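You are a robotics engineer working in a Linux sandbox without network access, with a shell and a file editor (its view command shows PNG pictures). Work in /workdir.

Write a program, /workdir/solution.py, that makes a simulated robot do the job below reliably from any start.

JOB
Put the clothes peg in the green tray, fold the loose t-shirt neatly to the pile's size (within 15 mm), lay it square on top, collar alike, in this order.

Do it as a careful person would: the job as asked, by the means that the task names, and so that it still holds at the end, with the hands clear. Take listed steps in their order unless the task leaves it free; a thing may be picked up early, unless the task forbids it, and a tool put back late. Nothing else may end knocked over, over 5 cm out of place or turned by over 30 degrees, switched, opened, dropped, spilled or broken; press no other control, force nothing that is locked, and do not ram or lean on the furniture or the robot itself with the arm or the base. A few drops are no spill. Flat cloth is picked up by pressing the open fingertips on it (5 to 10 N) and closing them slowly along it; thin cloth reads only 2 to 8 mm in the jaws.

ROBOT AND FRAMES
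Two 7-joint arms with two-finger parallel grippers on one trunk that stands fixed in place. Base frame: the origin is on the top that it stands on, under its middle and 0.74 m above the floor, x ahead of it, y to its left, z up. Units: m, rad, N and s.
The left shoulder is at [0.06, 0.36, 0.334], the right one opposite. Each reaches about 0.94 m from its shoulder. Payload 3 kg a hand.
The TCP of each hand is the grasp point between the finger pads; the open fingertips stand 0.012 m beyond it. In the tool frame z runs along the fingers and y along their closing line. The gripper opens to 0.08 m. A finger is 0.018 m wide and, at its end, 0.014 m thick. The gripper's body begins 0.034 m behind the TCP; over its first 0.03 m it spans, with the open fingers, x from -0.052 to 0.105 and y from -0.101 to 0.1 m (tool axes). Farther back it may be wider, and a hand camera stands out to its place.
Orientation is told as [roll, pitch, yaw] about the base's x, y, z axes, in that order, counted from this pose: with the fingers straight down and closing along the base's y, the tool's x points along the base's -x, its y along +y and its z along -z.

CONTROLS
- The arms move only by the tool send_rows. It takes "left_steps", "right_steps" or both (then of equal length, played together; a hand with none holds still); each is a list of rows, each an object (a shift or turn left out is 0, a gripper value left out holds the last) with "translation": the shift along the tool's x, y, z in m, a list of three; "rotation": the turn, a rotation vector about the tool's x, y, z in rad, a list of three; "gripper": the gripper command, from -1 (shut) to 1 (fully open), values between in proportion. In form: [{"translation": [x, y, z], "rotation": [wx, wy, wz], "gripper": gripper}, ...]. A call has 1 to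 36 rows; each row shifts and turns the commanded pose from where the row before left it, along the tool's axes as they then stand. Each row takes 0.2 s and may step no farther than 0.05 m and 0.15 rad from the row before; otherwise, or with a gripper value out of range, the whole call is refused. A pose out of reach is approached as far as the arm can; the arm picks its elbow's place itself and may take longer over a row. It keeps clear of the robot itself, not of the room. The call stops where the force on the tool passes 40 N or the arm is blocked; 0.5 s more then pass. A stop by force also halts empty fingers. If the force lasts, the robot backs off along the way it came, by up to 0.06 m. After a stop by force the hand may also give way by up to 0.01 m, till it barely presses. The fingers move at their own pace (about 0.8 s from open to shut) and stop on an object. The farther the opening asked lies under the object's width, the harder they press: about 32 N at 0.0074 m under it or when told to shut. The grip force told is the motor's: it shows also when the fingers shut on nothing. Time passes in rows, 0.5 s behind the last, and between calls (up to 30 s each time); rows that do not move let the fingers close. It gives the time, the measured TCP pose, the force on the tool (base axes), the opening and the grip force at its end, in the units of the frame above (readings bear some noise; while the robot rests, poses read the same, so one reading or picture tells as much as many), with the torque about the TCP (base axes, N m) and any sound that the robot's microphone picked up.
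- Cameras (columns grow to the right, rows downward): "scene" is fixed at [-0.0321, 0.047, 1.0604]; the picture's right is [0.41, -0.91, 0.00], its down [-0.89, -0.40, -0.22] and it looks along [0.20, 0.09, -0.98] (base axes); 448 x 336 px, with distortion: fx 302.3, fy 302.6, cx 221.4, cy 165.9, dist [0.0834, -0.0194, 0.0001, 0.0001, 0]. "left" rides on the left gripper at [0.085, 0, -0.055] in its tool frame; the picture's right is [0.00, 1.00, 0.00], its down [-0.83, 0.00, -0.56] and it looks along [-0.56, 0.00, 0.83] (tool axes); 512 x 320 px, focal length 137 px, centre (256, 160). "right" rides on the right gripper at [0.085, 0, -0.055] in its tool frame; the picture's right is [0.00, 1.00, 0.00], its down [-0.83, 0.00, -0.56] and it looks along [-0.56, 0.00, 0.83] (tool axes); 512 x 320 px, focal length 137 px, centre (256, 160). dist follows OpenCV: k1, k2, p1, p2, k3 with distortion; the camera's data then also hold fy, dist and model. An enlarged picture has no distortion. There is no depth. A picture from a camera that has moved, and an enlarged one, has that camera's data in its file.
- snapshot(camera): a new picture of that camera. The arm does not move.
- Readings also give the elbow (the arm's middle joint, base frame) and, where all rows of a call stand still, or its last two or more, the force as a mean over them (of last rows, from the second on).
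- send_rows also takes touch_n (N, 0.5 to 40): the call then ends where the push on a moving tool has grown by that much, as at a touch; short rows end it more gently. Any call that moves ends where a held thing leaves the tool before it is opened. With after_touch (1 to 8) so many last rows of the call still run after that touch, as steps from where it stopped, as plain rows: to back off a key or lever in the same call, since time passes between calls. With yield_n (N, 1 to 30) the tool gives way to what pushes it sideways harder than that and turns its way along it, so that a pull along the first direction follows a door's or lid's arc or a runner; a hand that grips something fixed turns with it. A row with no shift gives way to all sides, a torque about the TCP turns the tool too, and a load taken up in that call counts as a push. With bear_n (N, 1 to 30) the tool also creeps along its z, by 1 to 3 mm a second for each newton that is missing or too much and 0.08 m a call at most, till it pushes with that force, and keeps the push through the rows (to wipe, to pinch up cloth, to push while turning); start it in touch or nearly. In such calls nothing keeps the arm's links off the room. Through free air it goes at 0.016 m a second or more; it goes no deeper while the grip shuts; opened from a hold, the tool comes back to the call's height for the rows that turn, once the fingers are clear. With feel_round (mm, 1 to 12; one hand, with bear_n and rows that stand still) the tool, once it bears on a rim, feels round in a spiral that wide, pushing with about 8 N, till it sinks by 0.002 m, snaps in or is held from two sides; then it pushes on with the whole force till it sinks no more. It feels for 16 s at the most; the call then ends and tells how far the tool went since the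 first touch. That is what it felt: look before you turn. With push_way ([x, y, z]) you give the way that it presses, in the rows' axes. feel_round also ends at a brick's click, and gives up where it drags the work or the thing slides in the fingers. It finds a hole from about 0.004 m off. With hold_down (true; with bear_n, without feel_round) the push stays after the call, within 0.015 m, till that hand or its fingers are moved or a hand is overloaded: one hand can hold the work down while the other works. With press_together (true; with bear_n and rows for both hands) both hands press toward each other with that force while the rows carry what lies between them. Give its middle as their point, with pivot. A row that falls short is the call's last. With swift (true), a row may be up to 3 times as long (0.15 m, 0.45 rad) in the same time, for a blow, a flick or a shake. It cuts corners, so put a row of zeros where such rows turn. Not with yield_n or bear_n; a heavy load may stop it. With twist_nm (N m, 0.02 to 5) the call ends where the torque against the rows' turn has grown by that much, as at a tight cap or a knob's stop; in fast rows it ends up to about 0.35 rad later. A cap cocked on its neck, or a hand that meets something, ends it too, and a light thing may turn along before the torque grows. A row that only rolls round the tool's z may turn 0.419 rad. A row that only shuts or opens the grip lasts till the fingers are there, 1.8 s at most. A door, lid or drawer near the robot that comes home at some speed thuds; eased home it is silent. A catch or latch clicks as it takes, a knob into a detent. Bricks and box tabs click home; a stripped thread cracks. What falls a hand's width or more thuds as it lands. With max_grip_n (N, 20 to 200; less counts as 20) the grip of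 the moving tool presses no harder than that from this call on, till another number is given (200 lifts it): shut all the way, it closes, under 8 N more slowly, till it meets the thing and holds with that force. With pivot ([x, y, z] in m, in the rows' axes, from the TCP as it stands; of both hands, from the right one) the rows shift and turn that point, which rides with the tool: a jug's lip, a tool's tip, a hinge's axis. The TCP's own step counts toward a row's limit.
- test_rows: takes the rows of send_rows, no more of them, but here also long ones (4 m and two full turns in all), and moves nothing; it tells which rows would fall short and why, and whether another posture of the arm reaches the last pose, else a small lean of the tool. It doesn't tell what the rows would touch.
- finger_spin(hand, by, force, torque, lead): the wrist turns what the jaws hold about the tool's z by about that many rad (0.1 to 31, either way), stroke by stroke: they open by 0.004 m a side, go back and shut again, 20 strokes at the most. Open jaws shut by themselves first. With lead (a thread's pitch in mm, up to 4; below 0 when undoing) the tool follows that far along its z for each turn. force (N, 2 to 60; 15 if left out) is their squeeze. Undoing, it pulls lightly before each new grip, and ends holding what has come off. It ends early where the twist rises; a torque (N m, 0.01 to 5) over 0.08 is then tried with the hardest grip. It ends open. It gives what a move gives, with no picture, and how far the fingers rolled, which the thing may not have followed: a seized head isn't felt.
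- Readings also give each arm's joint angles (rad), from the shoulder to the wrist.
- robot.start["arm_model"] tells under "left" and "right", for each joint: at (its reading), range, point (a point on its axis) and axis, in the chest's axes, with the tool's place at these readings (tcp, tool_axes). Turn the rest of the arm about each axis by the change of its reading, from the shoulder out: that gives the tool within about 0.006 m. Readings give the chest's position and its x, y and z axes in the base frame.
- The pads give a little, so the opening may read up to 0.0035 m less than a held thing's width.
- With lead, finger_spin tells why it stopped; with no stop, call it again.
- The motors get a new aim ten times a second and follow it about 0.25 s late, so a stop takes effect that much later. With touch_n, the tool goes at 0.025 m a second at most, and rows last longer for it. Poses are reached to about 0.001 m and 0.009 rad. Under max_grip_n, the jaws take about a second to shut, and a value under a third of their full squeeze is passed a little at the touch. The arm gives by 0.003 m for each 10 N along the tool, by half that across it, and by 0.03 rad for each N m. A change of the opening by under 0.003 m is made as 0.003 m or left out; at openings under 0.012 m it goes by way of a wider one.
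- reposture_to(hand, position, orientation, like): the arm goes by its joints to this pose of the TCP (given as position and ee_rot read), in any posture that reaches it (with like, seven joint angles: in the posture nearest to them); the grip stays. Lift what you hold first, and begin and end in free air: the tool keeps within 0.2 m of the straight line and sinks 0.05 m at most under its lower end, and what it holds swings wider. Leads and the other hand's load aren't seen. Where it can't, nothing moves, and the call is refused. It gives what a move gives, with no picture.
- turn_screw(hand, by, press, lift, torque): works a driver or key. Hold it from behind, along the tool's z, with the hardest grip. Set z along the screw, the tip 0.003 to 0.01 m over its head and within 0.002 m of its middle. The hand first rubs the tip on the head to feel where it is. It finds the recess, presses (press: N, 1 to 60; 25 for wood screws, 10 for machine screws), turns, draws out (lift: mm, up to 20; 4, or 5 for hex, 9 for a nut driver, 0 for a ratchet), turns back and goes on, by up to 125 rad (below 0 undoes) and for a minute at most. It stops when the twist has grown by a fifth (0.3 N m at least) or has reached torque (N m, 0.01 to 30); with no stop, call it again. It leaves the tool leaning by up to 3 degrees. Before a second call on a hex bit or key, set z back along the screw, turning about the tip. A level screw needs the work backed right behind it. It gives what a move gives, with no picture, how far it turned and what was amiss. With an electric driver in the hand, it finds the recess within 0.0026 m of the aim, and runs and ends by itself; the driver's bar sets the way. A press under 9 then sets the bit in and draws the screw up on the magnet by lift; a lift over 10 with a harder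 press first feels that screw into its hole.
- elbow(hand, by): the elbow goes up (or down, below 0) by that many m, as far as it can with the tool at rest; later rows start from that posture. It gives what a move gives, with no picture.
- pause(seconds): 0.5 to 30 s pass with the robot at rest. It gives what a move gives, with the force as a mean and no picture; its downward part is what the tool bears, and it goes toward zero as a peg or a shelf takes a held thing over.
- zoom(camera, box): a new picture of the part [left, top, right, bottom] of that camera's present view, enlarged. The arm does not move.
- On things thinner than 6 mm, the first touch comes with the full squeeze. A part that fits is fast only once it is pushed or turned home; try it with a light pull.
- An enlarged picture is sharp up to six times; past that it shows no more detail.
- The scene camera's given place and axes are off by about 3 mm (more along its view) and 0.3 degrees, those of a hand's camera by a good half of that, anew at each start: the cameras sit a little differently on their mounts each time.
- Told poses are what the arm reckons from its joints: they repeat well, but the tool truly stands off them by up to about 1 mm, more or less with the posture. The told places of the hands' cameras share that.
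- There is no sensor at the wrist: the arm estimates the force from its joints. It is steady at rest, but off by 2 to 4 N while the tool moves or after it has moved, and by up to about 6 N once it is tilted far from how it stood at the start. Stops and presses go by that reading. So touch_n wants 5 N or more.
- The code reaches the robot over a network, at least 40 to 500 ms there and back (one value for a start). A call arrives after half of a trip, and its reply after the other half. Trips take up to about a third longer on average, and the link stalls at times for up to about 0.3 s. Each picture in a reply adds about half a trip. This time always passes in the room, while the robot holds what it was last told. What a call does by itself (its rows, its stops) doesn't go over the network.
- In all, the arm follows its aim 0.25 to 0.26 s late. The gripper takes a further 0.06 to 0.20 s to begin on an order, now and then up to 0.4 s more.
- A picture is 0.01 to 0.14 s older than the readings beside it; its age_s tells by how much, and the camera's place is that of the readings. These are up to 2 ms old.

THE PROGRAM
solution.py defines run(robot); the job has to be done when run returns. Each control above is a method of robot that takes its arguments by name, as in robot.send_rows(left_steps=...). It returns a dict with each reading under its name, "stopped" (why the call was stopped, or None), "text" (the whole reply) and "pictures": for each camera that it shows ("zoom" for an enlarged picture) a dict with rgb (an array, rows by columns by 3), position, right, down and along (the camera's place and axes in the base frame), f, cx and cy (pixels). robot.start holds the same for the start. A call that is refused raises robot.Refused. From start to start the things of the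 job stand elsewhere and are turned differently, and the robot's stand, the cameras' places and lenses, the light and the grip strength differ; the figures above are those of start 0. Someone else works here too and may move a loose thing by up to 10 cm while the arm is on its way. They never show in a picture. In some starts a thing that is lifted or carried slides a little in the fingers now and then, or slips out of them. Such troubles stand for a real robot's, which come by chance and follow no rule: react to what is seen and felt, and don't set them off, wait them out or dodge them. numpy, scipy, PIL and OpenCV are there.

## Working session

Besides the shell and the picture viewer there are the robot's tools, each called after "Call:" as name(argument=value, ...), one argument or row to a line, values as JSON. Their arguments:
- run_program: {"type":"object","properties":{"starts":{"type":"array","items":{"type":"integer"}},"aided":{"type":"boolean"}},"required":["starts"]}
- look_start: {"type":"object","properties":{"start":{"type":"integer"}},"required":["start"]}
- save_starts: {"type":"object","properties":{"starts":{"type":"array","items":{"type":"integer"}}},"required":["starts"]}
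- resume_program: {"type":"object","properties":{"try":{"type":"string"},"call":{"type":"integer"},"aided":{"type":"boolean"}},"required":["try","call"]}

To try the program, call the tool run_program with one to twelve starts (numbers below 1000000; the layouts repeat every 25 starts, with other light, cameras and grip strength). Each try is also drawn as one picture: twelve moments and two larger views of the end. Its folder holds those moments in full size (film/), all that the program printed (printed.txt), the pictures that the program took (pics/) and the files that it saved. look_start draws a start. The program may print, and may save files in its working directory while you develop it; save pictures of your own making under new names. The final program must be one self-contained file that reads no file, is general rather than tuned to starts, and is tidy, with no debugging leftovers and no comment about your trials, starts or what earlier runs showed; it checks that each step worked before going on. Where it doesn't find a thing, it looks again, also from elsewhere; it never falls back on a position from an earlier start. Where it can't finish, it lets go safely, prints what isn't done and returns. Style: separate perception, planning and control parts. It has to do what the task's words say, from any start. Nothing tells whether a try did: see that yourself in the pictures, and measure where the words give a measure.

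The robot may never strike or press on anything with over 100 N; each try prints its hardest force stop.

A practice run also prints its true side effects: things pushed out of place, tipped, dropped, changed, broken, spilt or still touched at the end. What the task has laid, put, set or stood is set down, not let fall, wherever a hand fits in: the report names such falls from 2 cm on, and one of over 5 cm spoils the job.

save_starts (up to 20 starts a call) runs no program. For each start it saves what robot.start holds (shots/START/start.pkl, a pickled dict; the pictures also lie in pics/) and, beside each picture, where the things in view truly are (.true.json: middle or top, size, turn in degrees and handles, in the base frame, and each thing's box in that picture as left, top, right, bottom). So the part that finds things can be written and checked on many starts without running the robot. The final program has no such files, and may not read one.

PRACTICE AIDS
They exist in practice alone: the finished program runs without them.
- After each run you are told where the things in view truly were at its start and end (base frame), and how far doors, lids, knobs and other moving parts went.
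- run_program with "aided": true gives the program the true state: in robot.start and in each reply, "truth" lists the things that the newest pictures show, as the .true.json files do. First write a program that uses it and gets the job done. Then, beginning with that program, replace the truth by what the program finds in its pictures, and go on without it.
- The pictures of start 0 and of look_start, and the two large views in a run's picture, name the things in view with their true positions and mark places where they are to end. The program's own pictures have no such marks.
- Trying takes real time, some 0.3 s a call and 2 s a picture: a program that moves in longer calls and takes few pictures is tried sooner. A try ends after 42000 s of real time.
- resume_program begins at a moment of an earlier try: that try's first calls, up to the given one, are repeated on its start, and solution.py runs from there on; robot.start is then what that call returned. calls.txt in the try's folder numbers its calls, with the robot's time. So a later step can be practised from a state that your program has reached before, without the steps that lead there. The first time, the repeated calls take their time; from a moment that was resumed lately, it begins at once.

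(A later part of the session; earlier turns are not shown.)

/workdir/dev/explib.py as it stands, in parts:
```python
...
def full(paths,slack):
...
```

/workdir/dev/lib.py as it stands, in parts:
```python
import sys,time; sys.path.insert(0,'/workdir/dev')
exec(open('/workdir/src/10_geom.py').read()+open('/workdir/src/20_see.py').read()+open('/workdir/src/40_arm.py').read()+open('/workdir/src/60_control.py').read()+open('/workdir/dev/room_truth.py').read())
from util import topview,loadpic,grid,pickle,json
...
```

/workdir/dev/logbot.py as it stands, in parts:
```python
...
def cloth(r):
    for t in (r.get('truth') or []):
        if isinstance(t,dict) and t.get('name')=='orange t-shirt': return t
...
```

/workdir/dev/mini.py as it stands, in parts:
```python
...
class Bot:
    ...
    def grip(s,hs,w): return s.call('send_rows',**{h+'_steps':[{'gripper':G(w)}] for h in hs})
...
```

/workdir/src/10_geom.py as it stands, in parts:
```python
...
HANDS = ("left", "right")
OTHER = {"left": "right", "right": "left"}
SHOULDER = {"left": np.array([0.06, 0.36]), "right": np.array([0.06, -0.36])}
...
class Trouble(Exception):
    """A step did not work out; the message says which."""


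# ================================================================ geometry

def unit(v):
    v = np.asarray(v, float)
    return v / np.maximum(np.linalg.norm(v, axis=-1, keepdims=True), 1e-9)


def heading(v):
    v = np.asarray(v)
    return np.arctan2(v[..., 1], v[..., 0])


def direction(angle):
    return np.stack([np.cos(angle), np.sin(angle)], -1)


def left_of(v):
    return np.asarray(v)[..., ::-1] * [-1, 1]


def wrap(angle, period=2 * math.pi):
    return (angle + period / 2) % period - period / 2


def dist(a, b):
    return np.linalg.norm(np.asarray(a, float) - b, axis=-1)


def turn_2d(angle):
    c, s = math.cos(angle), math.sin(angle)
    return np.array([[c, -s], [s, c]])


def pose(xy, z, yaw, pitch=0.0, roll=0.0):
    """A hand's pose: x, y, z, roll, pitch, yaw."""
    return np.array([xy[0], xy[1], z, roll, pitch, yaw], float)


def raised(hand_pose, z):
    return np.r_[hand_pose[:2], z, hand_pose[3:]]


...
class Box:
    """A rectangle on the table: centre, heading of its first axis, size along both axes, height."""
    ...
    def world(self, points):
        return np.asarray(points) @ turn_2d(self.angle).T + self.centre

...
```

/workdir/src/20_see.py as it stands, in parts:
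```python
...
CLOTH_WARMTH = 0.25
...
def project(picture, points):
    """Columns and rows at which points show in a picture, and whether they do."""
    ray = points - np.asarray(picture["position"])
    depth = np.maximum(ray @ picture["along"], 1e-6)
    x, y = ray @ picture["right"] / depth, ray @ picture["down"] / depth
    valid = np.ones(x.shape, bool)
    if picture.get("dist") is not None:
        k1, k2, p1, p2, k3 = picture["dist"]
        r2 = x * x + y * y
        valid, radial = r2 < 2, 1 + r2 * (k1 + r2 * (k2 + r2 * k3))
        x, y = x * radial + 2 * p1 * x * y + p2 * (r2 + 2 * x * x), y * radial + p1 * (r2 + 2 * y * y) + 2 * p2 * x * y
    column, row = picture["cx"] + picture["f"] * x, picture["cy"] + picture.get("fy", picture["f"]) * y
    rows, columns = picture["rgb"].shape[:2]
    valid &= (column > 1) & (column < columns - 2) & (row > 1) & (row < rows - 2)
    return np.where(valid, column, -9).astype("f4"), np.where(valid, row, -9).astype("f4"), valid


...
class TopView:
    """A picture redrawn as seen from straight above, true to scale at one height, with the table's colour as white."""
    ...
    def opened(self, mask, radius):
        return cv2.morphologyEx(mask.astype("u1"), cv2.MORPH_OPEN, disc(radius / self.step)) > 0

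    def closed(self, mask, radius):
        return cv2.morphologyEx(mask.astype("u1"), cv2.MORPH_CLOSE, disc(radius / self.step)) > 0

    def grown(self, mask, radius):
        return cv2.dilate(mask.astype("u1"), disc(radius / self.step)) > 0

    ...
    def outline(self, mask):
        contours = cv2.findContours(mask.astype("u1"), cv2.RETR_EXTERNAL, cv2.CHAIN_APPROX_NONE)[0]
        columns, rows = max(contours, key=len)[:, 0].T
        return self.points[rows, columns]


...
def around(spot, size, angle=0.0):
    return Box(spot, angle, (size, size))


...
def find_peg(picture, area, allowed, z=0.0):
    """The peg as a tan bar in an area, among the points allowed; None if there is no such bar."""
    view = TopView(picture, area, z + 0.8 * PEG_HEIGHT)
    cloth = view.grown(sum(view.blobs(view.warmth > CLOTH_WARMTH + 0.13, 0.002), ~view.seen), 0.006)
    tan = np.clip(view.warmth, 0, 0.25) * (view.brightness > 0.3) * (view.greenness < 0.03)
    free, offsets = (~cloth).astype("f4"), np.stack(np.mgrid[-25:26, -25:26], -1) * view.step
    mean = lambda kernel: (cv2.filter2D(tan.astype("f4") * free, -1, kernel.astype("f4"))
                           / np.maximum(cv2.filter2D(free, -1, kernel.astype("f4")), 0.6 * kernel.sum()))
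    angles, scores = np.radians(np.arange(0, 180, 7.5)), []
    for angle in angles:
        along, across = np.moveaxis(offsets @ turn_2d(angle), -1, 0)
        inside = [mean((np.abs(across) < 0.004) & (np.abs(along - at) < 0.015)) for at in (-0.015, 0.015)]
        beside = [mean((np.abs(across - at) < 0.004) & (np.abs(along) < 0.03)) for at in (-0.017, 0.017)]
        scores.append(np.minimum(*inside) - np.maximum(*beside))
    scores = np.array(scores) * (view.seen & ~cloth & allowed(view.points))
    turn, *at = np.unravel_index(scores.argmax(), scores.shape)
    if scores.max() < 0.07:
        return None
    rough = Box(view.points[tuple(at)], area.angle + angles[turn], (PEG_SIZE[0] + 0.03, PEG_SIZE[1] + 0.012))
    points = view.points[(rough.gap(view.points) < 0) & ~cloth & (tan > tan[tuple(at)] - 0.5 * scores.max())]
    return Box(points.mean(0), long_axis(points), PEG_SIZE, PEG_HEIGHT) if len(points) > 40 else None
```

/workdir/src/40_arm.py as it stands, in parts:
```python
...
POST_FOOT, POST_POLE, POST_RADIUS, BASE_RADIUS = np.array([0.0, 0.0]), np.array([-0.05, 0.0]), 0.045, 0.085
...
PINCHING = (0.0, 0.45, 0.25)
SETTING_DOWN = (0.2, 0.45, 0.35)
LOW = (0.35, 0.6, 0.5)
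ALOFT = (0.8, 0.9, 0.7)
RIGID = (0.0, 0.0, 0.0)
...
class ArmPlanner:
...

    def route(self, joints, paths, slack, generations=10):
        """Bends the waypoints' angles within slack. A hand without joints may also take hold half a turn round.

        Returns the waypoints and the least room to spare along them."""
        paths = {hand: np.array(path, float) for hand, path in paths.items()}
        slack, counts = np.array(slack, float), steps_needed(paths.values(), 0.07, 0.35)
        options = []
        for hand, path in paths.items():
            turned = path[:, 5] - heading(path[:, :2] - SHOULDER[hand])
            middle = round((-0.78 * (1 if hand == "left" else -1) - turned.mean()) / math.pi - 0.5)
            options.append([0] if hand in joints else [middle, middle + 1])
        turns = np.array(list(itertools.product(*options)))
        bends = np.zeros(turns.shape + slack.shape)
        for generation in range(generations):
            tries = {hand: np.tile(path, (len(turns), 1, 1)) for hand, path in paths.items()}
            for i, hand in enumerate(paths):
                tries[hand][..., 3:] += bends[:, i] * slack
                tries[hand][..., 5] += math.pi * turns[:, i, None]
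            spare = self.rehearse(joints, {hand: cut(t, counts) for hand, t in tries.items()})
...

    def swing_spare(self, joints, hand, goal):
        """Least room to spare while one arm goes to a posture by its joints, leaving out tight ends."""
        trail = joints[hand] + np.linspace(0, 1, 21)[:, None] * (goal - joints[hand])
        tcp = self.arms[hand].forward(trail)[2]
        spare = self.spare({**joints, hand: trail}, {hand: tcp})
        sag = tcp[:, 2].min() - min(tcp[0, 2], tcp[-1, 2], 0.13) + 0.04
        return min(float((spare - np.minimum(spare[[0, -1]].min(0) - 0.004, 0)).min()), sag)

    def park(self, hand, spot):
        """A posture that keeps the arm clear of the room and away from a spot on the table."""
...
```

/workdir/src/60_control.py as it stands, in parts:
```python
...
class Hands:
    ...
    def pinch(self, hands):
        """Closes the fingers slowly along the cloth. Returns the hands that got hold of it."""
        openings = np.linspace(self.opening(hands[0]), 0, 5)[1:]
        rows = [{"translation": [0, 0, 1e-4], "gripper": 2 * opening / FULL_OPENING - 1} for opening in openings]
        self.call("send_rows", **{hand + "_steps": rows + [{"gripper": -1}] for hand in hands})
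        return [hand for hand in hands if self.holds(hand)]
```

View /workdir/dev/a.png

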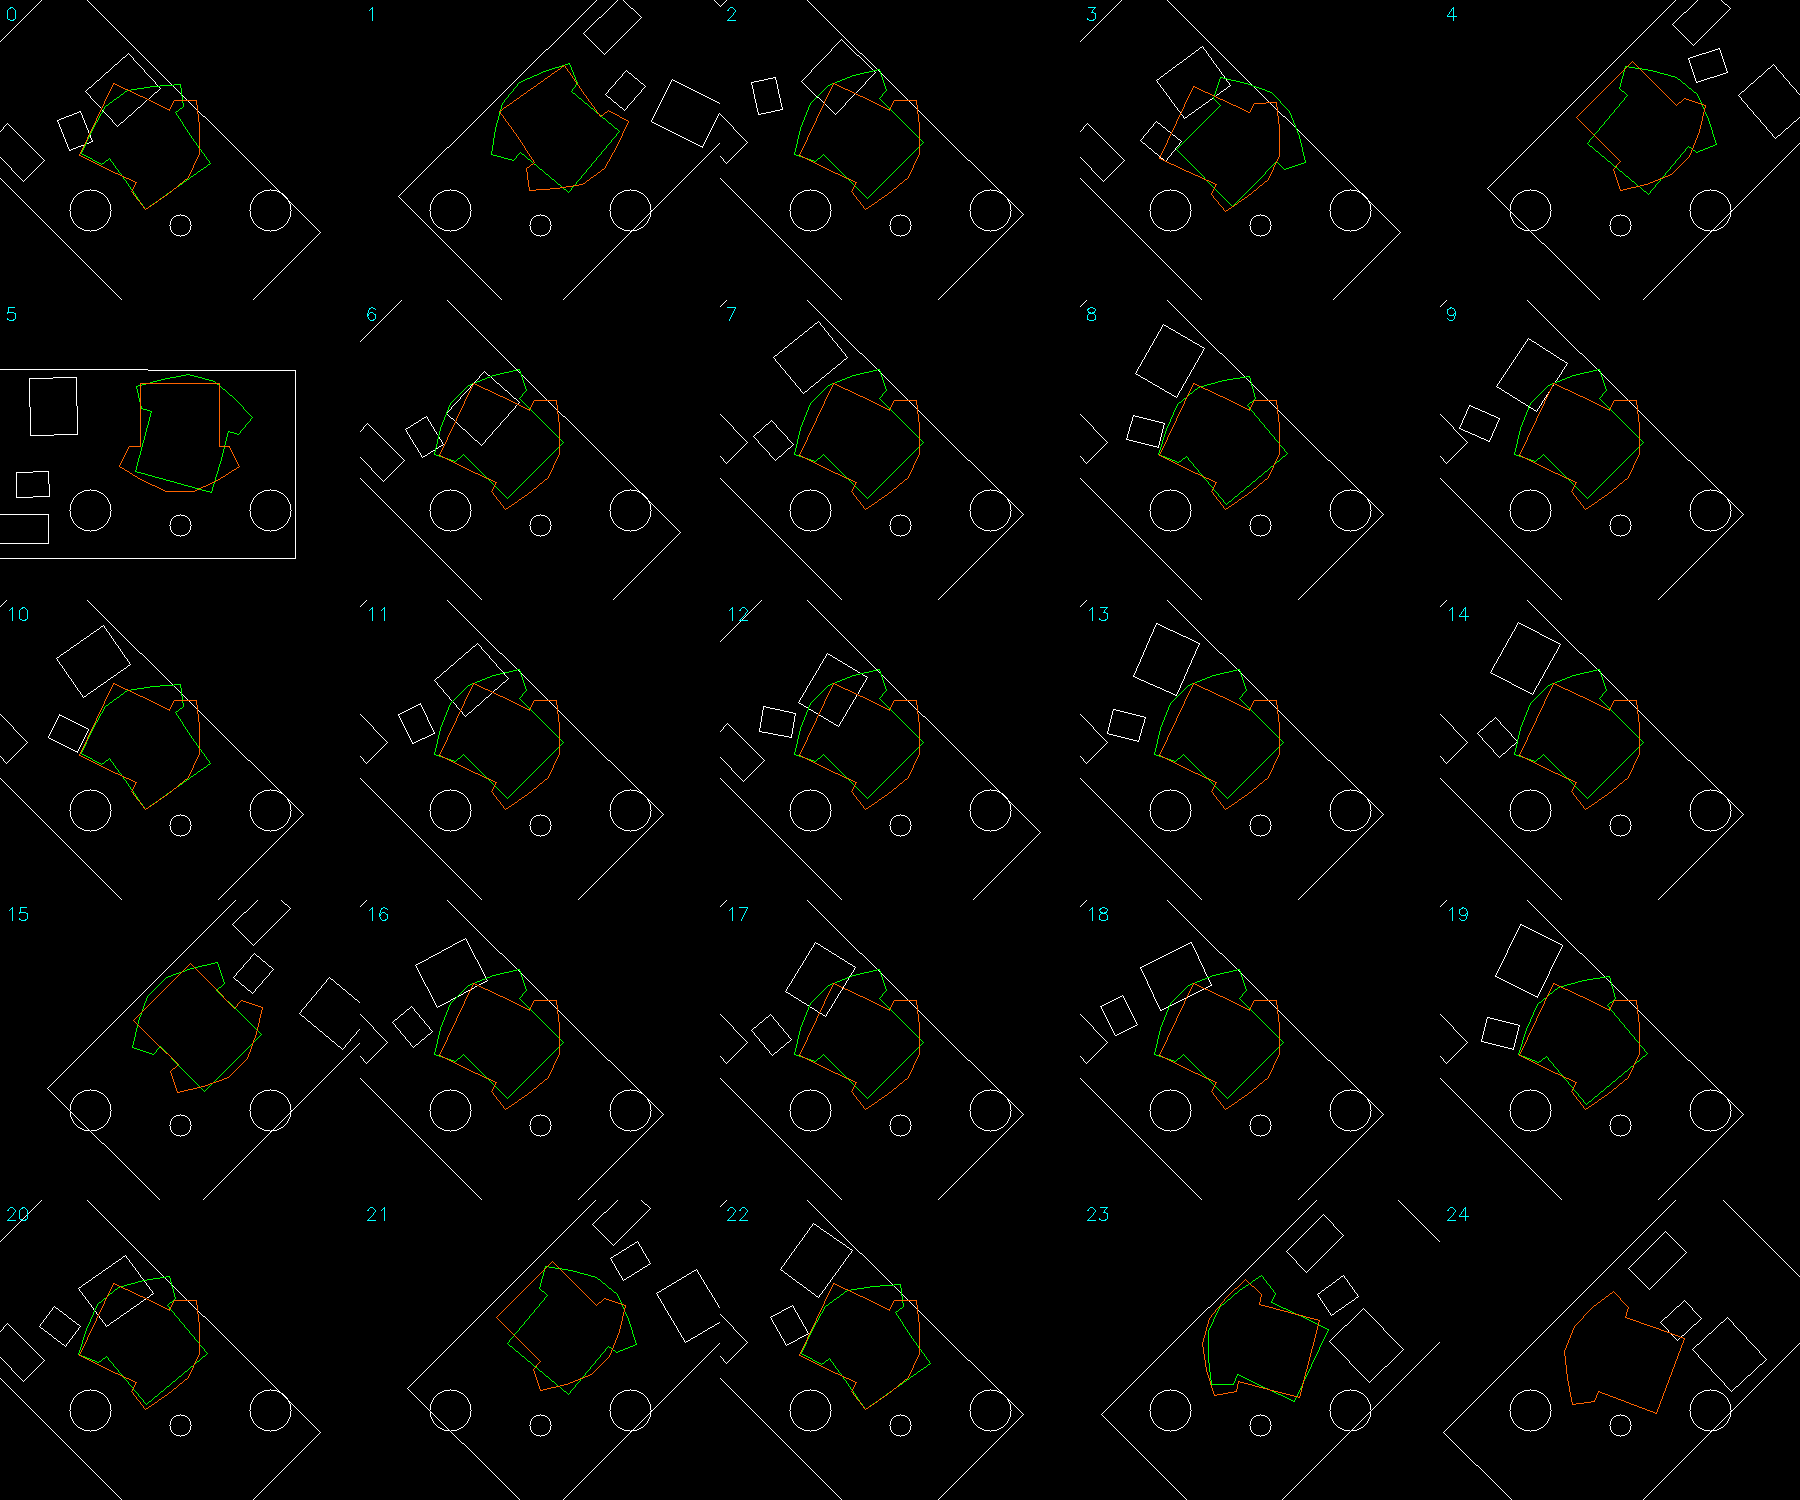

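```bash
cd /workdir && cat > src/30_cloth.py <<'EOF'


# ================================================================ perception: the loose shirt

BODY_WIDTH, SHIRT_LENGTH = 0.318, 0.43
Corner = collections.namedtuple("Corner", "point inward angle")


def hidden_by(box, view, picture, z):
    """The part of a top view at height z that a box covers in the picture."""
    eye = np.asarray(picture["position"])
    corners = np.vstack([eye[:2] + (box.corners() - eye[:2]) * (eye[2] - z) / (eye[2] - h) for h in (0, box.height)])
    cells = (view.area.local(corners) + view.area.size / 2) / view.step
    mask = np.zeros(view.seen.shape, "u1")
    return cv2.fillConvexPoly(mask, cv2.convexHull(cells[:, ::-1].round().astype("i4")), 1) > 0


def find_cloth(picture, spot, room, z=0.004):
    """The largest patch of cloth on the table that is not the pile, or None."""
    view = TopView(picture, around(spot, 0.96), z)
    hidden = view.grown(hidden_by(room.pile, view, picture, z) | hidden_by(room.tray, view, picture, z), 0.008)
    plain = (view.warmth > CLOTH_WARMTH) & ~hidden & (room.table.gap(view.points) < 0.012)
    blobs = view.blobs(view.opened(view.closed(plain, 0.004), 0.003), 0.004)
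    return Cloth(view, blobs[0], plain) if blobs else None


class Cloth:
    """The outline of a patch of cloth, running anticlockwise, and what can be told from it."""

    def __init__(self, view, mask, plain):
        self.area, self.step = view.area, view.step
        self.outline = ndimage.gaussian_filter1d(view.outline(mask), 1.0, axis=0, mode="wrap")
        self.centre, self.size = view.points[mask].mean(0), mask.sum() * view.step ** 2
        if (left_of(self.outline - self.centre) * np.roll(self.outline - self.centre, -1, 0)).sum() < 0:
            self.outline = self.outline[::-1]
        self.whole = not (view.grown(mask, 0.006) & ~view.seen).any()
        self.shows_print = (view.opened(mask & ~plain, 0.004).sum() * view.step ** 2) > 3e-4
        self.depths = (ndimage.distance_transform_edt(mask) - ndimage.distance_transform_edt(~mask)).astype("f4") * view.step

    def depth(self, points):
        """How far points lie inside the outline; below 0 outside."""
        cells = (self.area.local(points) + self.area.size / 2) / self.step
        return ndimage.map_coordinates(self.depths, np.moveaxis(cells, -1, 0), order=1, mode="nearest")

    def farthest(self, way):
        return self.outline[np.argmax(self.outline @ way)]

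    def corners(self, widest=2.45):
        span = round(0.03 / self.step)
        before, after = (np.roll(self.outline, shift, 0) - self.outline for shift in (span, -span))
        angles = (heading(before) - heading(after)) % (2 * math.pi)
        sharpest = (angles == ndimage.minimum_filter1d(angles, span + 1, mode="wrap")) & (angles < widest)
        return [Corner(self.outline[i], direction(heading(after[i]) + angles[i] / 2), angles[i]) for i in np.flatnonzero(sharpest)]

    def hem(self):
        """The two corners between which a straight edge of the body's width runs, with straight sides; or None."""
        slants, lengths = np.linspace(-0.35, 0.35, 15), np.linspace(0.02, 0.17, 10)
        found = []
        for a, b in itertools.permutations([corner.point for corner in self.corners()], 2):
            if not 0.75 < dist(a, b) / BODY_WIDTH < 1.1:
                continue
            sides = direction(heading(b - a) + math.pi / 2 + slants)[:, None] * lengths[:, None]
            misfits = [np.abs(self.depth(end + sides)).mean(-1) + 0.006 * np.abs(slants) for end in (a, b)]
            inner = self.depth((a + b) / 2 + 0.09 * unit(left_of(b - a)))
            misfit = (np.abs(self.depth(np.linspace(a, b, 20))).mean() + sum(m.min() for m in misfits) / 2
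                      + 0.01 * abs(slants[misfits[0].argmin()] - slants[misfits[1].argmin()])
                      + 0.1 * abs(dist(a, b) - BODY_WIDTH))
            if inner > 0.05 and misfit < 0.025:
                found.append((misfit, a, b))
        return min(found, key=lambda option: option[0])[1:] if found else None


class Shape:
    """A patch of cloth measured along an axis that runs from the hem toward the collar; across is to its left."""

    def __init__(self, cloth, origin, angle):
        self.cloth, self.frame = cloth, Box(origin, angle, (0, 0))
        self.along, self.across = self.frame.local(cloth.outline).T

    def at(self, along, across):
        return self.frame.world([along, across])

    def edge(self, side, low, high):
        """Where one long edge lies across the axis, at even steps between two places along it."""
        near = np.abs(self.along - np.linspace(low, high, 9)[:, None]) < 0.004
        return side * np.where(near, side * self.across, 0).max(1)

    def end(self, side, low, high):
        """Where one end lies along the axis, at even steps between two places across it."""
        near = np.abs(self.across - np.linspace(low, high, 9)[:, None]) < 0.004
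        return side * np.where(near, side * self.along, -1).max(1)

    def neck(self, side=1):
        """The middle between the two tips of the collar at one end, along and across."""
        tips = [np.argmax(np.where(np.abs(self.across - 0.055 * sign) < 0.04,
                                   side * self.along + 0.2 * sign * self.across, -1)) for sign in (1, -1)]
        return self.along[tips].mean(), self.across[tips].mean()

    def centred(self, low, high):
        """The same cloth, measured along the middle between its long edges and from its near end on."""
        middle = (self.edge(1, low, high) + self.edge(-1, low, high)) / 2
        slope, offset = np.polyfit(np.linspace(low, high, 9), middle, 1)
        turned = Shape(self.cloth, self.at(0, offset), self.frame.angle + math.atan(slope))
        return Shape(self.cloth, turned.at(np.median(turned.end(-1, -0.07, 0.07)), 0), turned.frame.angle)


def spread_shape(cloth, hem):
    shape = Shape(cloth, (hem[0] + hem[1]) / 2, heading(hem[1] - hem[0]) + math.pi / 2).centred(0.03, 0.21)
    along, across = shape.neck()
    return Shape(cloth, shape.frame.centre, shape.frame.angle + np.clip(across / max(along, 0.2), -0.05, 0.05))


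def lies_flat(shape, tolerance):
    """Whether the body shows its full width and length, straight, with the shoulders out."""
    length, off_middle = shape.neck()
    sides = [np.abs(side * shape.edge(side, 0.03, 0.2) - BODY_WIDTH / 2).mean() for side in (1, -1)]
    shoulders = [side * shape.edge(side, 0.27, 0.34).mean() for side in (1, -1)]
    return (abs(length - SHIRT_LENGTH) < 1.5 * tolerance and abs(off_middle) < tolerance and max(sides) < tolerance
            and min(shoulders) > BODY_WIDTH / 2 - tolerance)
EOF
sed -i '1i import collections' src/10_geom.py
cat > src/50_plan.py <<'EOF'


# ================================================================ planning: the room and where things can go

SHIRT_EDGE = np.array([(0, 0.159), (0.08, 0.159), (0.16, 0.159), (0.25, 0.2), (0.33, 0.24), (0.385, 0.15), (0.41, 0.09),
                       (0.43, 0.04), (0, 0.055), (0.12, 0.06), (0.22, 0.1), (0.32, 0.06), (0.32, 0.15)])
SPREAD_EDGE = np.array([(0, 0.16), (0.08, 0.16), (0.16, 0.17), (0.25, 0.21), (0.33, 0.24), (0.36, 0.15), (0.38, 0.05),
                        (0, 0.055), (0.12, 0.06), (0.22, 0.1)])
HEM_INSET, SIDE_INSET = 0.010, 0.017
SPREAD_SPAN, SPREAD_DEPTH, HANG_DRAG = 0.45, 0.33, 0.32


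def both_sides(points):
    return np.r_[points, points * [1, -1]]


def area_points(box, spacing=0.04):
    grid = np.meshgrid(*[np.linspace(-s / 2, s / 2, math.ceil(s / spacing) + 1) for s in box.size])
    return box.world(np.stack(grid, -1).reshape(-1, 2))


def moved(box, centre):
    return Box(centre, box.angle, box.size, box.height)


class Room:
    """The table and what stands on it. The wall runs behind the long edge that is farther from the pile."""

    def __init__(self, table, pile, tray, others):
        if table.size[1] > table.size[0]:
            table = Box(table.centre, table.angle + math.pi / 2, table.size[::-1])
        if table.local(pile.centre)[1] > 0:
            table = Box(table.centre, table.angle + math.pi, table.size)
        self.table, self.pile, self.pile_home, self.tray, self.others = table, pile, pile, tray, others

    def things(self):
        return [self.pile, self.tray, *self.others]

    def wall_gap(self, points):
        """Distance from the wall, which is set back a little over the table's length."""
        local = self.table.local(points)
        inside = self.table.size[0] / 2 - 0.03 - np.abs(local[..., 0])
        before = self.table.size[1] / 2 - 0.015 - local[..., 1]
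        jamb = np.hypot(np.maximum(inside, 0), np.maximum(before, 0)) + np.minimum(np.maximum(inside, before), 0)
        return np.minimum(before + 0.095, jamb)

    def fixed_gap(self, points):
        """Distance from everything on the table but the pile."""
        gaps = [dist(points, base) - BASE_RADIUS for base in SHOULDER.values()] + [dist(points, POST_FOOT) - POST_RADIUS]
        return np.min(gaps + [thing.gap(points) for thing in [self.tray, *self.others]], 0)

    def ease(self, hand, points):
        """A rule of thumb for how far (m) points lie inside the area in which a hand can pinch."""
        reach = dist(points, SHOULDER[hand])
        return np.min([reach - 0.2, 0.8 - reach, dist(points, SHOULDER[OTHER[hand]]) - 0.2, dist(points, POST_FOOT) - 0.125,
                       self.wall_gap(points) - 0.11, points[..., 0] - 0.04, *[t.gap(points) - 0.08 for t in self.others]], 0)

    def pair_ease(self, left, right):
        """The same for both hands at once, whose arms must not cross."""
        gaps, sides = [], []
        for point, start, end in ((left, SHOULDER["right"], right), (right, SHOULDER["left"], left)):
            arm = end - start
            share = np.clip(((point - start) * arm).sum(-1) / (arm * arm).sum(-1), 0, 1)
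            gaps.append(dist(point, start + share[..., None] * arm))
            sides.append((left_of(arm) * (point - start)).sum(-1))
        apart = np.where((sides[0] < 0) & (sides[1] > 0), -1, 1) * np.minimum(*gaps)
        return np.min([self.ease("left", left), self.ease("right", right), (apart - 0.03) / 2], 0)

    def stacking_side(self):
        """On which side of the shirt's axis the left hand has to be to lay it on the pile."""
        return 1 if direction(self.pile_home.angle - math.pi / 2)[1] > 0 else -1


class Placements:
    """All ways to put a frame on the table before the robot, thinned out by one demand after another."""

    def __init__(self, room, step, turn):
        grid = np.meshgrid(np.arange(0.04, 0.72, step), np.arange(-0.5, 0.5, step), np.radians(np.arange(0, 360, turn)))
        self.room, self.origin, self.angle = room, np.stack(grid[:2], -1).reshape(-1, 2), grid[2].ravel()
        self.least, self.total = np.full(len(self.angle), 1.0), np.zeros(len(self.angle))
        self.demand(-room.table.gap(self.origin))

    def at(self, along, across):
        way = direction(self.angle)
        return self.origin + along * way + across * left_of(way)

    def demand(self, margin):
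        self.least, self.total = np.minimum(self.least, margin), self.total + np.minimum(margin, 0.06)
        self.keep(self.least >= min(-0.025, self.least.max() - 0.02))

    def keep(self, chosen):
        self.origin, self.angle, self.least, self.total = (a[chosen] for a in (self.origin, self.angle, self.least, self.total))

    def pair(self, along, across):
        """Ease with the left hand at that place and the right hand at its mirror image."""
        return self.room.pair_ease(self.at(along, across), self.at(along, -across))

    def clear(self, points, with_pile):
        """Demands that points lie free of other things."""
        self.keep(np.argsort(-self.score())[:6000])
        cover = np.stack([self.at(*point) for point in points], 1)
        self.demand(self.room.fixed_gap(cover).min(1) + 0.005)
        if with_pile:
            self.demand(self.room.pile.gap(np.stack([self.at(*point) for point in points], 1)).min(1))

    def score(self):
        return self.least + 0.007 * self.total

    def best(self, count=1):
        """The best frames that differ from each other, each with its least margin."""
        score, chosen = self.score(), []
        while len(chosen) < count and score.max() > -1:
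            i = score.argmax()
            chosen.append((Box(self.origin[i], self.angle[i], (0, 0)), self.least[i]))
            score[dist(self.origin, self.origin[i]) + 0.2 * np.abs(wrap(self.angle - self.angle[i])) < 0.035] = -1
        return chosen


def flat_places(room, side, with_pile=True):
    """Where the shirt can be laid by its hem, the left hand on the given side, and then be folded and taken away."""
    places, corner = Placements(room, 0.0125, 5), BODY_WIDTH / 2 - 0.01
    places.demand(places.pair(0.017, side * corner))
    places.demand(places.pair(0.4, side * corner) + 0.03)
    places.demand(places.pair(0.22, room.stacking_side() * 0.08))
    for sign in (1, -1):
        for point in ((0.017, sign * corner), (0.3, sign * 0.205), (0.385, sign * 0.074)):
            places.demand(-room.table.gap(places.at(*point)))
        ends = [(places.at(0.017, sign * a), places.at(0.3, sign * b)) for a, b in ((corner, 0.205), (0.04, -0.015))]
        places.demand(np.max([np.min([room.pair_ease(*two[::order]) for two in ends], 0) for order in (1, -1)], 0))
    places.demand(np.max([np.minimum(places.pair(0.385, s * 0.074), places.pair(0.04, s * 0.074)) for s in (1, -1)], 0))
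    places.clear(both_sides(SHIRT_EDGE), with_pile)
    return places


def swap_places(room, side):
    """Where the shirt can be laid by its hem so that the hands can change corners."""
    places, corner = Placements(room, 0.02, 10), BODY_WIDTH / 2 - 0.01
    for sign in (1, -1):
        places.demand(places.pair(0.017, sign * corner))
        places.demand(-room.table.gap(places.at(0, sign * corner)) - 0.01)
        places.demand(0.03 - room.table.gap(places.at(0.35, sign * corner)))
    places.demand(places.pair(0.4, side * corner) + 0.03)
    places.clear(both_sides(SHIRT_EDGE * [1, 0.85]), True)
    return places


def spread_places(room, with_pile=True):
    """Where the shirt can be laid by two far corners so that its trailing end can be taken up next."""
    places = Placements(room, 0.02, 10)
    side = lambda: np.sign(direction(places.angle)[:, :1] + 1e-6)
    places.demand(places.pair(SPREAD_DEPTH, side() * SPREAD_SPAN / 2) + 0.01)
    places.demand(places.pair(0.02, side() * 0.15))
    places.demand(places.pair(-0.05, side() * SPREAD_SPAN / 2) + 0.045)
    for sign in (1, -1):
        places.demand(-room.table.gap(places.at(0, sign * 0.16)) - 0.01)
        places.demand(-room.table.gap(places.at(SPREAD_DEPTH, sign * SPREAD_SPAN / 2)) - 0.005)
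    places.clear(both_sides(SPREAD_EDGE), with_pile)
    return places


def hang_places(room, holder, near):
    """Where one hand can let the shirt's lowest point touch down and draw it out, for the other hand to take."""
    places = Placements(room, 0.02, 10)
    places.demand(room.ease(holder, places.origin) - 0.01)
    for tail in ((0.0, 0.0), (0.1, 0.04), (0.1, -0.04)):
        hands = {holder: places.at(HANG_DRAG, 0), OTHER[holder]: places.at(*tail)}
        places.demand(room.pair_ease(**hands))
        places.demand(-room.table.gap(places.at(*tail)) - 0.04)
    towards = unit(SHOULDER[holder] - SHOULDER[OTHER[holder]])
    places.demand(0.1 * direction(places.angle) @ towards - 0.01)
    places.clear(both_sides(np.array([(-0.05, 0.04), (0.03, 0.09), (0.11, 0.1), (0.2, 0.1)])), True)
    places.least = np.minimum(places.least, 0.05) - 0.05 * dist(places.at(0.19, 0), near)
    return places


# ================================================================ planning: sliding the pile

MOST_SLANT, FINGER_REACH = 0.45, 0.009


def pushed_side(pile, shift):
    """For shifts of the pile: the heading of the side that is pushed and the middle of the fingers, from its centre."""
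    quarter = np.round(wrap(heading(shift) - pile.angle) / (math.pi / 2))
    angle, depth = pile.angle + quarter * math.pi / 2, pile.size[quarter.astype(int) % 2] / 2
    slant = wrap(heading(shift) - angle)
    way = direction(angle)
    return angle, slant, -(depth + FINGER_REACH)[..., None] * way - (0.7 * depth * np.tan(slant))[..., None] * left_of(way)


def push_margin(room, starts, ends, cloth):
    """Room to spare (m) for straight pushes of the pile; cloth gives the distance of points from the loose shirt."""
    starts, ends = np.broadcast_arrays(starts, ends)
    angle, slant, contact = pushed_side(room.pile, ends - starts)
    way, body = direction(angle), area_points(moved(room.pile, (0, 0)), 0.06)
    fingers = np.stack([contact - 0.012 * way + across * left_of(way) for across in (-0.05, 0.05)], -2)
    gap = lambda points: np.minimum(room.fixed_gap(points), cloth(points) + 0.01).min(-1)
    at_rest = np.minimum(gap(starts[..., None, :] + body), 0.01)
    margins = [0.1 * (MOST_SLANT - np.abs(slant)), -room.table.gap(ends) - 0.105,
               np.max([np.minimum(room.ease(h, starts + contact), room.ease(h, ends + contact)) for h in HANDS], 0)]
    for share in np.linspace(0, 1, 6):
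        centres = (starts + share * (ends - starts))[..., None, :]
        margins += [gap(centres + body) - at_rest + 0.002, gap(centres + fingers) - 0.012]
    return np.where(dist(starts, ends) < 0.004, 1.0, np.min(margins, 0))


def pile_spots(room):
    grid = np.meshgrid(np.arange(-0.3, 0.301, 0.02), np.arange(-0.12, 0.121, 0.02))
    return room.pile_home.centre + np.stack(grid, -1).reshape(-1, 2) @ turn_2d(room.table.angle).T


def push_ways(room, start, goal, cloth):
    """The stops of the shortest way, of one or two pushes, by which the pile gets from start to goal; or None."""
    if push_margin(room, start, goal, cloth) > 0:
        return [goal]
    offsets = np.stack(np.meshgrid(*[np.arange(-0.2, 0.201, 0.02)] * 2), -1).reshape(-1, 2)
    vias = (start + goal) / 2 + offsets @ turn_2d(room.pile.angle).T
    margin = np.minimum(push_margin(room, start, vias, cloth), push_margin(room, vias, goal, cloth))
    cost = dist(vias, start) + dist(vias, goal) - 4 * np.minimum(margin, 0.02) + 10 * (margin <= 0)
    return [vias[cost.argmin()], goal] if margin.max() > 0 else None


def parking_spot(room, cloth):
    """Where the pile leaves enough room to spread and fold the shirt, as near its home as can be."""
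    spots, scores = pile_spots(room), []
    for places, edge in ((flat_places(room, room.stacking_side(), False), SHIRT_EDGE), (spread_places(room, False), SPREAD_EDGE)):
        places.keep(np.argsort(-places.least)[:250])
        cover = np.stack([places.at(*point) for point in both_sides(edge)], 1)
        scores.append([np.minimum(places.least, moved(room.pile, s).gap(cover).min(1) - 0.012).max() for s in spots])
    away = dist(spots, room.pile.centre)
    worth = np.minimum(scores, 0.03).T @ [1, 0.5] - 0.02 * away - 0.004 * (away > 0.015)
    for spot in spots[np.argsort(-worth)[:60]]:
        if push_ways(room, room.pile.centre, spot, cloth) and push_ways(room, spot, room.pile_home.centre, no_cloth):
            return spot
    return room.pile.centre


def no_cloth(points):
    return np.ones(points.shape[:-1])


def stacking_spots(room, cloth):
    """Places for the pile at which both hands may reach over it and from which it can go home, the best first."""
    spots, home = pile_spots(room), room.pile_home.centre
    way = direction(room.pile.angle)
    aside = -room.stacking_side() * 0.08 * left_of(way)
    ease = np.min([room.pair_ease(spots + a * way + aside, spots + a * way - aside) for a in (0.1, -0.1)], 0)
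    away = dist(spots, home)
    worth = np.minimum(ease, 0.0) - 0.25 * away + (away < 0.03)
    for spot in spots[np.argsort(-worth)[:80]]:
        if push_ways(room, room.pile.centre, spot, cloth) and (dist(spot, home) < 0.03 or push_ways(room, spot, home, no_cloth)):
            yield spot


# ================================================================ planning: moves

HOVER, PINCH_HEIGHT = 0.115, 0.015


class Move:
    """Waypoints of one hand or both from taking hold to letting go, how far each may be bent, and how to let go."""

    def __init__(self, paths, slack, step=0.035, release=0.02, wipe=(0.0, 0.0), either_way=True):
        self.paths = {hand: np.array(path) for hand, path in paths.items()}
        self.slack, self.step, self.release, self.wipe, self.either_way = list(slack), step, release, np.array(wipe), either_way

    def with_hover(self):
        """The paths with a waypoint in free air before and behind, where two hands keep well apart."""
        paths = {}
        for hand, path in self.paths.items():
            ends = path[[0, -1]] + [0, 0, HOVER, 0, 0, 0]
            if len(self.paths) == 2:
                apart = (path - self.paths[OTHER[hand]])[[0, -1], :2]
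                ends[:, :2] += unit(apart) * np.maximum(0.26 - dist(apart, 0), 0)[:, None] / 2
            paths[hand] = np.vstack([ends[0], path, ends[1]])
        return paths, [LOW, *self.slack, LOW]


def bar(left, right, z):
    """The line between the two hands: its middle, height, heading from right to left, and half its length."""
    return np.r_[(left + right) / 2, z, math.pi / 2 + wrap(heading(left - right) - math.pi / 2), dist(left, right) / 2]


def bar_in(frame, along, across, z):
    """The bar with the left hand at that place in a frame and the right hand at its mirror image."""
    return bar(frame.world([along, across]), frame.world([along, -across]), z)


def paths_of(bars):
    """Waypoints of both hands for a series of bars; the fingers close across the bar."""
    return {hand: [pose(b[:2] + sign * b[4] * direction(b[3]), b[2], b[3]) for b in bars]
            for hand, sign in zip(HANDS, (1, -1))}


def lift_to(start, goal, lean=(0.0, 0.0)):
    """Bars that rise from start to the height of goal and turn over to it."""
    first = start + np.r_[lean, 0.5 * (goal[2] - start[2]), 0, 0]
    top = np.r_[0.75 * first[:2] + 0.25 * goal[:2], goal[2], start[3], (start[4] + goal[4]) / 2]
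    legs = math.ceil(abs(goal[3] - start[3]) / 0.5 + 1e-6)
    return [first, *np.linspace(top, goal, legs + 1)]


def pinch_pose(corner, inset=0.018, z=PINCH_HEIGHT, turn=0.0):
    return pose(corner.point + inset * corner.inward, z, heading(corner.inward) + turn)


def hang_move(hand, grip, frame):
    """Lifts the shirt by one point till it hangs free, then draws it out on the table with its lowest point last."""
    yaw = grip[5] + wrap(frame.angle - grip[5], math.pi)
    stops = [(0.0, 0.58), (0.0, 0.52), (HANG_DRAG, 0.22)]
    path = [grip, raised(grip, 0.3)] + [pose(frame.world([along, 0]), z, yaw) for along, z in stops]
    return Move({hand: path}, [PINCHING, ALOFT, ALOFT, ALOFT, ALOFT], step=0.045)


def spread_move(grips, frame):
    """Draws two held points apart in the air and lays what hangs between them on the table."""
    across = np.sign(math.cos(frame.angle) + 1e-6) * SPREAD_SPAN / 2
    stops = [(-0.06, 0.44), (-0.06, 0.33), (SPREAD_DEPTH - 0.05, 0.07), (SPREAD_DEPTH, 0.025)]
    lay = [bar_in(frame, along, across, z) for along, z in stops]
    start = bar(grips["left"][:2], grips["right"][:2], np.mean([grip[2] for grip in grips.values()]))
    lift = lift_to(start, lay[0])
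    paths = {hand: np.array(path) for hand, path in paths_of([start, *lift, *lay[1:]]).items()}
    for hand, path in paths.items():
        twist = wrap(grips[hand][5] - start[3], math.pi)
        path[:, 5] += grips[hand][5] - start[3] - twist
        path[1, 5] += twist / 2
        path[0] = grips[hand]
    return Move(paths, [PINCHING] + [ALOFT] * (len(lift) + 1) + [LOW, SETTING_DOWN], step=0.04, release=0.035,
                wipe=0.03 * direction(frame.angle))


def hem_move(left, right, inward, frame, side):
    """Lifts the shirt by the corners of its hem and lays it down collar first, with the hem at the frame's origin."""
    grips = [a + SIDE_INSET * unit(b - a) + HEM_INSET * inward for a, b in ((left, right), (right, left))]
    across = side * (BODY_WIDTH / 2 - SIDE_INSET)
    stops = [(0.445, 0.47), (0.435, 0.43), (0.085, 0.1), (0.0, 0.022)]
    lay = [bar_in(frame, 0.015 + along, across, z) for along, z in stops]
    start = bar(*grips, PINCH_HEIGHT)
    lift = lift_to(start, lay[0], 0.1 * inward)
    return Move(paths_of([start, *lift, *lay[1:]]), [PINCHING] + [ALOFT] * (len(lift) + 1) + [LOW, SETTING_DOWN],
                step=0.04, release=0.018, wipe=-0.035 * direction(frame.angle))


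def fold_arc(grip, goal, yaw, z_start, z_end, steepness):
    rise = steepness * dist(grip, goal) / 2
    heights = [z_start, 0.02 + 0.6 * rise, 0.022 + rise, max(0.022 + 0.55 * rise, z_end + 0.01), z_end]
    return [pose(grip + share * (goal - grip), z, yaw) for share, z in zip((0, 0.15, 0.5, 0.85, 1), heights)]


def fold_moves(arcs, wipe):
    """A fold along two arcs, for either sharing of them between the hands."""
    return [Move(dict(zip(HANDS, arcs[::order])), [PINCHING, LOW, LOW, LOW, SETTING_DOWN], step=0.03, wipe=wipe)
            for order in (1, -1)]


def side_fold_moves(shape, side, lines):
    """Folds one side with its sleeve over a line that lies that far across at the hem and at the sleeve."""
    sleeve = side * shape.edge(side, 0.29, 0.32).mean()
    along = 0.305 if sleeve > BODY_WIDTH / 2 + 0.02 else 0.33
    outer = side * min(side * shape.edge(side, along - 0.01, along + 0.01).mean() - 0.014, 0.205)
    hem = shape.edge(side, 0.015, 0.04).mean() - side * HEM_INSET
    grips = [(shape.end(-1, hem - side * 0.02, hem).mean() + SIDE_INSET, hem), (along, outer)]
    arcs = [fold_arc(shape.at(a, c), shape.at(a, 2 * line - c), shape.frame.angle, z_start, z_end, 0.85)
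            for (a, c), line, z_start, z_end in zip(grips, lines, (PINCH_HEIGHT, 0.016), (0.028, 0.034))]
    return fold_moves(arcs, -side * 0.02 * left_of(direction(shape.frame.angle)))


def cross_fold_moves(shape, length):
    """Folds the collar's end of a strip over onto the hem's end, so that the upper part gets the given length."""
    neck = shape.neck()[0]
    along, line = neck - 0.045, neck - length
    upper, lower = ((shape.edge(1, *part).mean() + shape.edge(-1, *part).mean()) / 2
                    for part in ((along - 0.1, along - 0.02), (0.02, 0.12)))
    arcs = [fold_arc(shape.at(along, upper + across), shape.at(2 * line - along, lower + across),
                     shape.frame.angle + math.pi / 2, 0.017, 0.042, 0.9) for across in (0.072, -0.072)]
    return fold_moves(arcs, -0.04 * direction(shape.frame.angle))


def stack_move(shape, pile, side):
    """Lifts the folded shirt by its fold and lays it on the pile, collar first."""
    fold = np.median(shape.end(1, -0.07, 0.07))
    across = side * ((shape.edge(1, fold - 0.05, fold - 0.02) - shape.edge(-1, fold - 0.05, fold - 0.02)).mean() / 2 - 0.018)
    onto = Box(pile.centre, pile.angle + math.pi, (0, 0))
    stops = [(-0.1, 0.32), (-0.085, 0.27), (0.02, 0.2), (pile.size[0] / 2 - 0.027, 0.075)]
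    lay = [bar_in(onto, along, across, z) for along, z in stops]
    start = bar_in(shape.frame, fold - 0.015, across, 0.018)
    lift = lift_to(start, lay[0], -0.06 * direction(shape.frame.angle))
    return Move(paths_of([start, *lift, *lay[1:]]), [PINCHING] + [LEANING] * (len(lift) + 3), step=0.03, release=0.025)


def push_moves(pile, goal, turn, loaded):
    """Slides the pile with the open fingers of either hand. Under a load, the hand leans back to clear it."""
    angle, _, contact = pushed_side(pile, goal - pile.centre)
    way, yaw = direction(angle), float(angle) + math.pi
    stops = [(pile.centre + contact - 0.014 * way, yaw), (goal + turn_2d(turn) @ contact, yaw + turn)]
    stops.append((stops[1][0] - 0.015 * way, yaw + turn))
    leans = (0.4,) if loaded else (0.0, 0.4)
    return [Move({hand: [pose(xy, 0.018, y, lean) for xy, y in stops]}, [(0.0, 0.1, 0.0)] * 3, step=0.02, either_way=not lean)
            for lean in leans for hand in sorted(HANDS, key=lambda hand: dist(SHOULDER[hand], goal))]


def peg_moves(peg, tray):
    """Takes the peg across its middle and sets it down along the tray, upright if there is room for that."""
    leans = [(0, 0, 0), (0, 0, 0.3), (0, 0.3, 0), (0.2, 0.2, 0.3), (0, 0.55, 0), (0.2, 0.5, 0.3), (0.25, 0.3, 0.5), (0.25, 0.7, 0.5)]
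    for lean in leans:
        for roll, pitch, turn in sorted(set(itertools.product(*[(-a, a) for a in lean]))):
            z = 0.0145 + 0.009 * abs(math.sin(pitch)) + 0.03 * abs(roll) - 0.012 * (1 - math.cos(pitch))
            for hand in sorted(HANDS, key=lambda hand: dist(SHOULDER[hand], tray.centre)):
                sweep = wrap(heading(tray.centre - SHOULDER[hand]) - heading(peg.centre - SHOULDER[hand]))
                yaw = peg.angle + turn
                end = yaw + sweep + wrap(tray.angle - yaw - sweep, math.pi)
                path = [pose(peg.centre, z, yaw, pitch, roll), pose(peg.centre, 0.13, yaw, pitch, roll),
                        pose(tray.centre, 0.2, end, pitch, roll), pose(tray.centre, z + 0.006, end, pitch, roll)]
                yield Move({hand: path}, [RIGID, LOW, LOW, (0.1, 0.15, 0.15)], step=0.045, release=0.028)
EOF
python - <<'EOF'
import re
p='/workdir/src/40_arm.py'; s=open(p).read()
s=s.replace("ALOFT = (0.8, 0.9, 0.7)","LEANING = (0.35, 0.7, 0.4)\nALOFT = (0.8, 0.9, 0.7)")
s=s.replace('''    def route(self, joints, paths, slack, generations=10):
        """Bends the waypoints' angles within slack. A hand without joints may also take hold half a turn round.
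''','''    def route(self, joints, paths, slack, either_way=True, generations=10):
        """Bends the waypoints' angles within slack. With either_way, a hand without joints may be half a turn round.
''')
s=s.replace('''            options.append([0] if hand in joints else [middle, middle + 1])''','''            options.append([0] if hand in joints else [m for m in (middle, middle + 1) if either_way or m % 2 == 0])''')
s=s.replace('''    def swing_spare(self''','''    def choose(self, moves, staying=None, enough=0.008, most=12):
        """The first of the moves that has enough room, or else the one with most.

        Returns it with its waypoints and the postures of the arms that have no part in it."""
        best = (-0.012, None)
        for move in itertools.islice(moves, most):
            paths, slack = move.with_hover()
            idle = staying or {hand: self.park(hand, paths[OTHER[hand]][1, :2]) for hand in HANDS if hand not in paths}
            route, spare = self.route(idle, paths, slack, move.either_way)
            if spare > best[0]:
                best = (spare, (move, route, idle))
            if spare > enough:
                break
        if best[1] is None:
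            raise NoRoom("there is no room for the arms to make a move")
        return best[1]

    def swing_spare(self''')
open(p,'w').write(s)
p='/workdir/src/10_geom.py'; s=open(p).read()
s=s.replace('''    """A step did not work out; the message says which."""
''','''    """A step did not work out; the message says which."""


class NoRoom(Trouble):
    """A step could not be planned; nothing was touched."""
''')
open(p,'w').write(s)
p='/workdir/src/20_see.py'; s=open(p).read()
s=s.replace("if scores.max() < 0.07:","if scores.max() < 0.11:")
open(p,'w').write(s)
EOF
```

```text
(no output)
```

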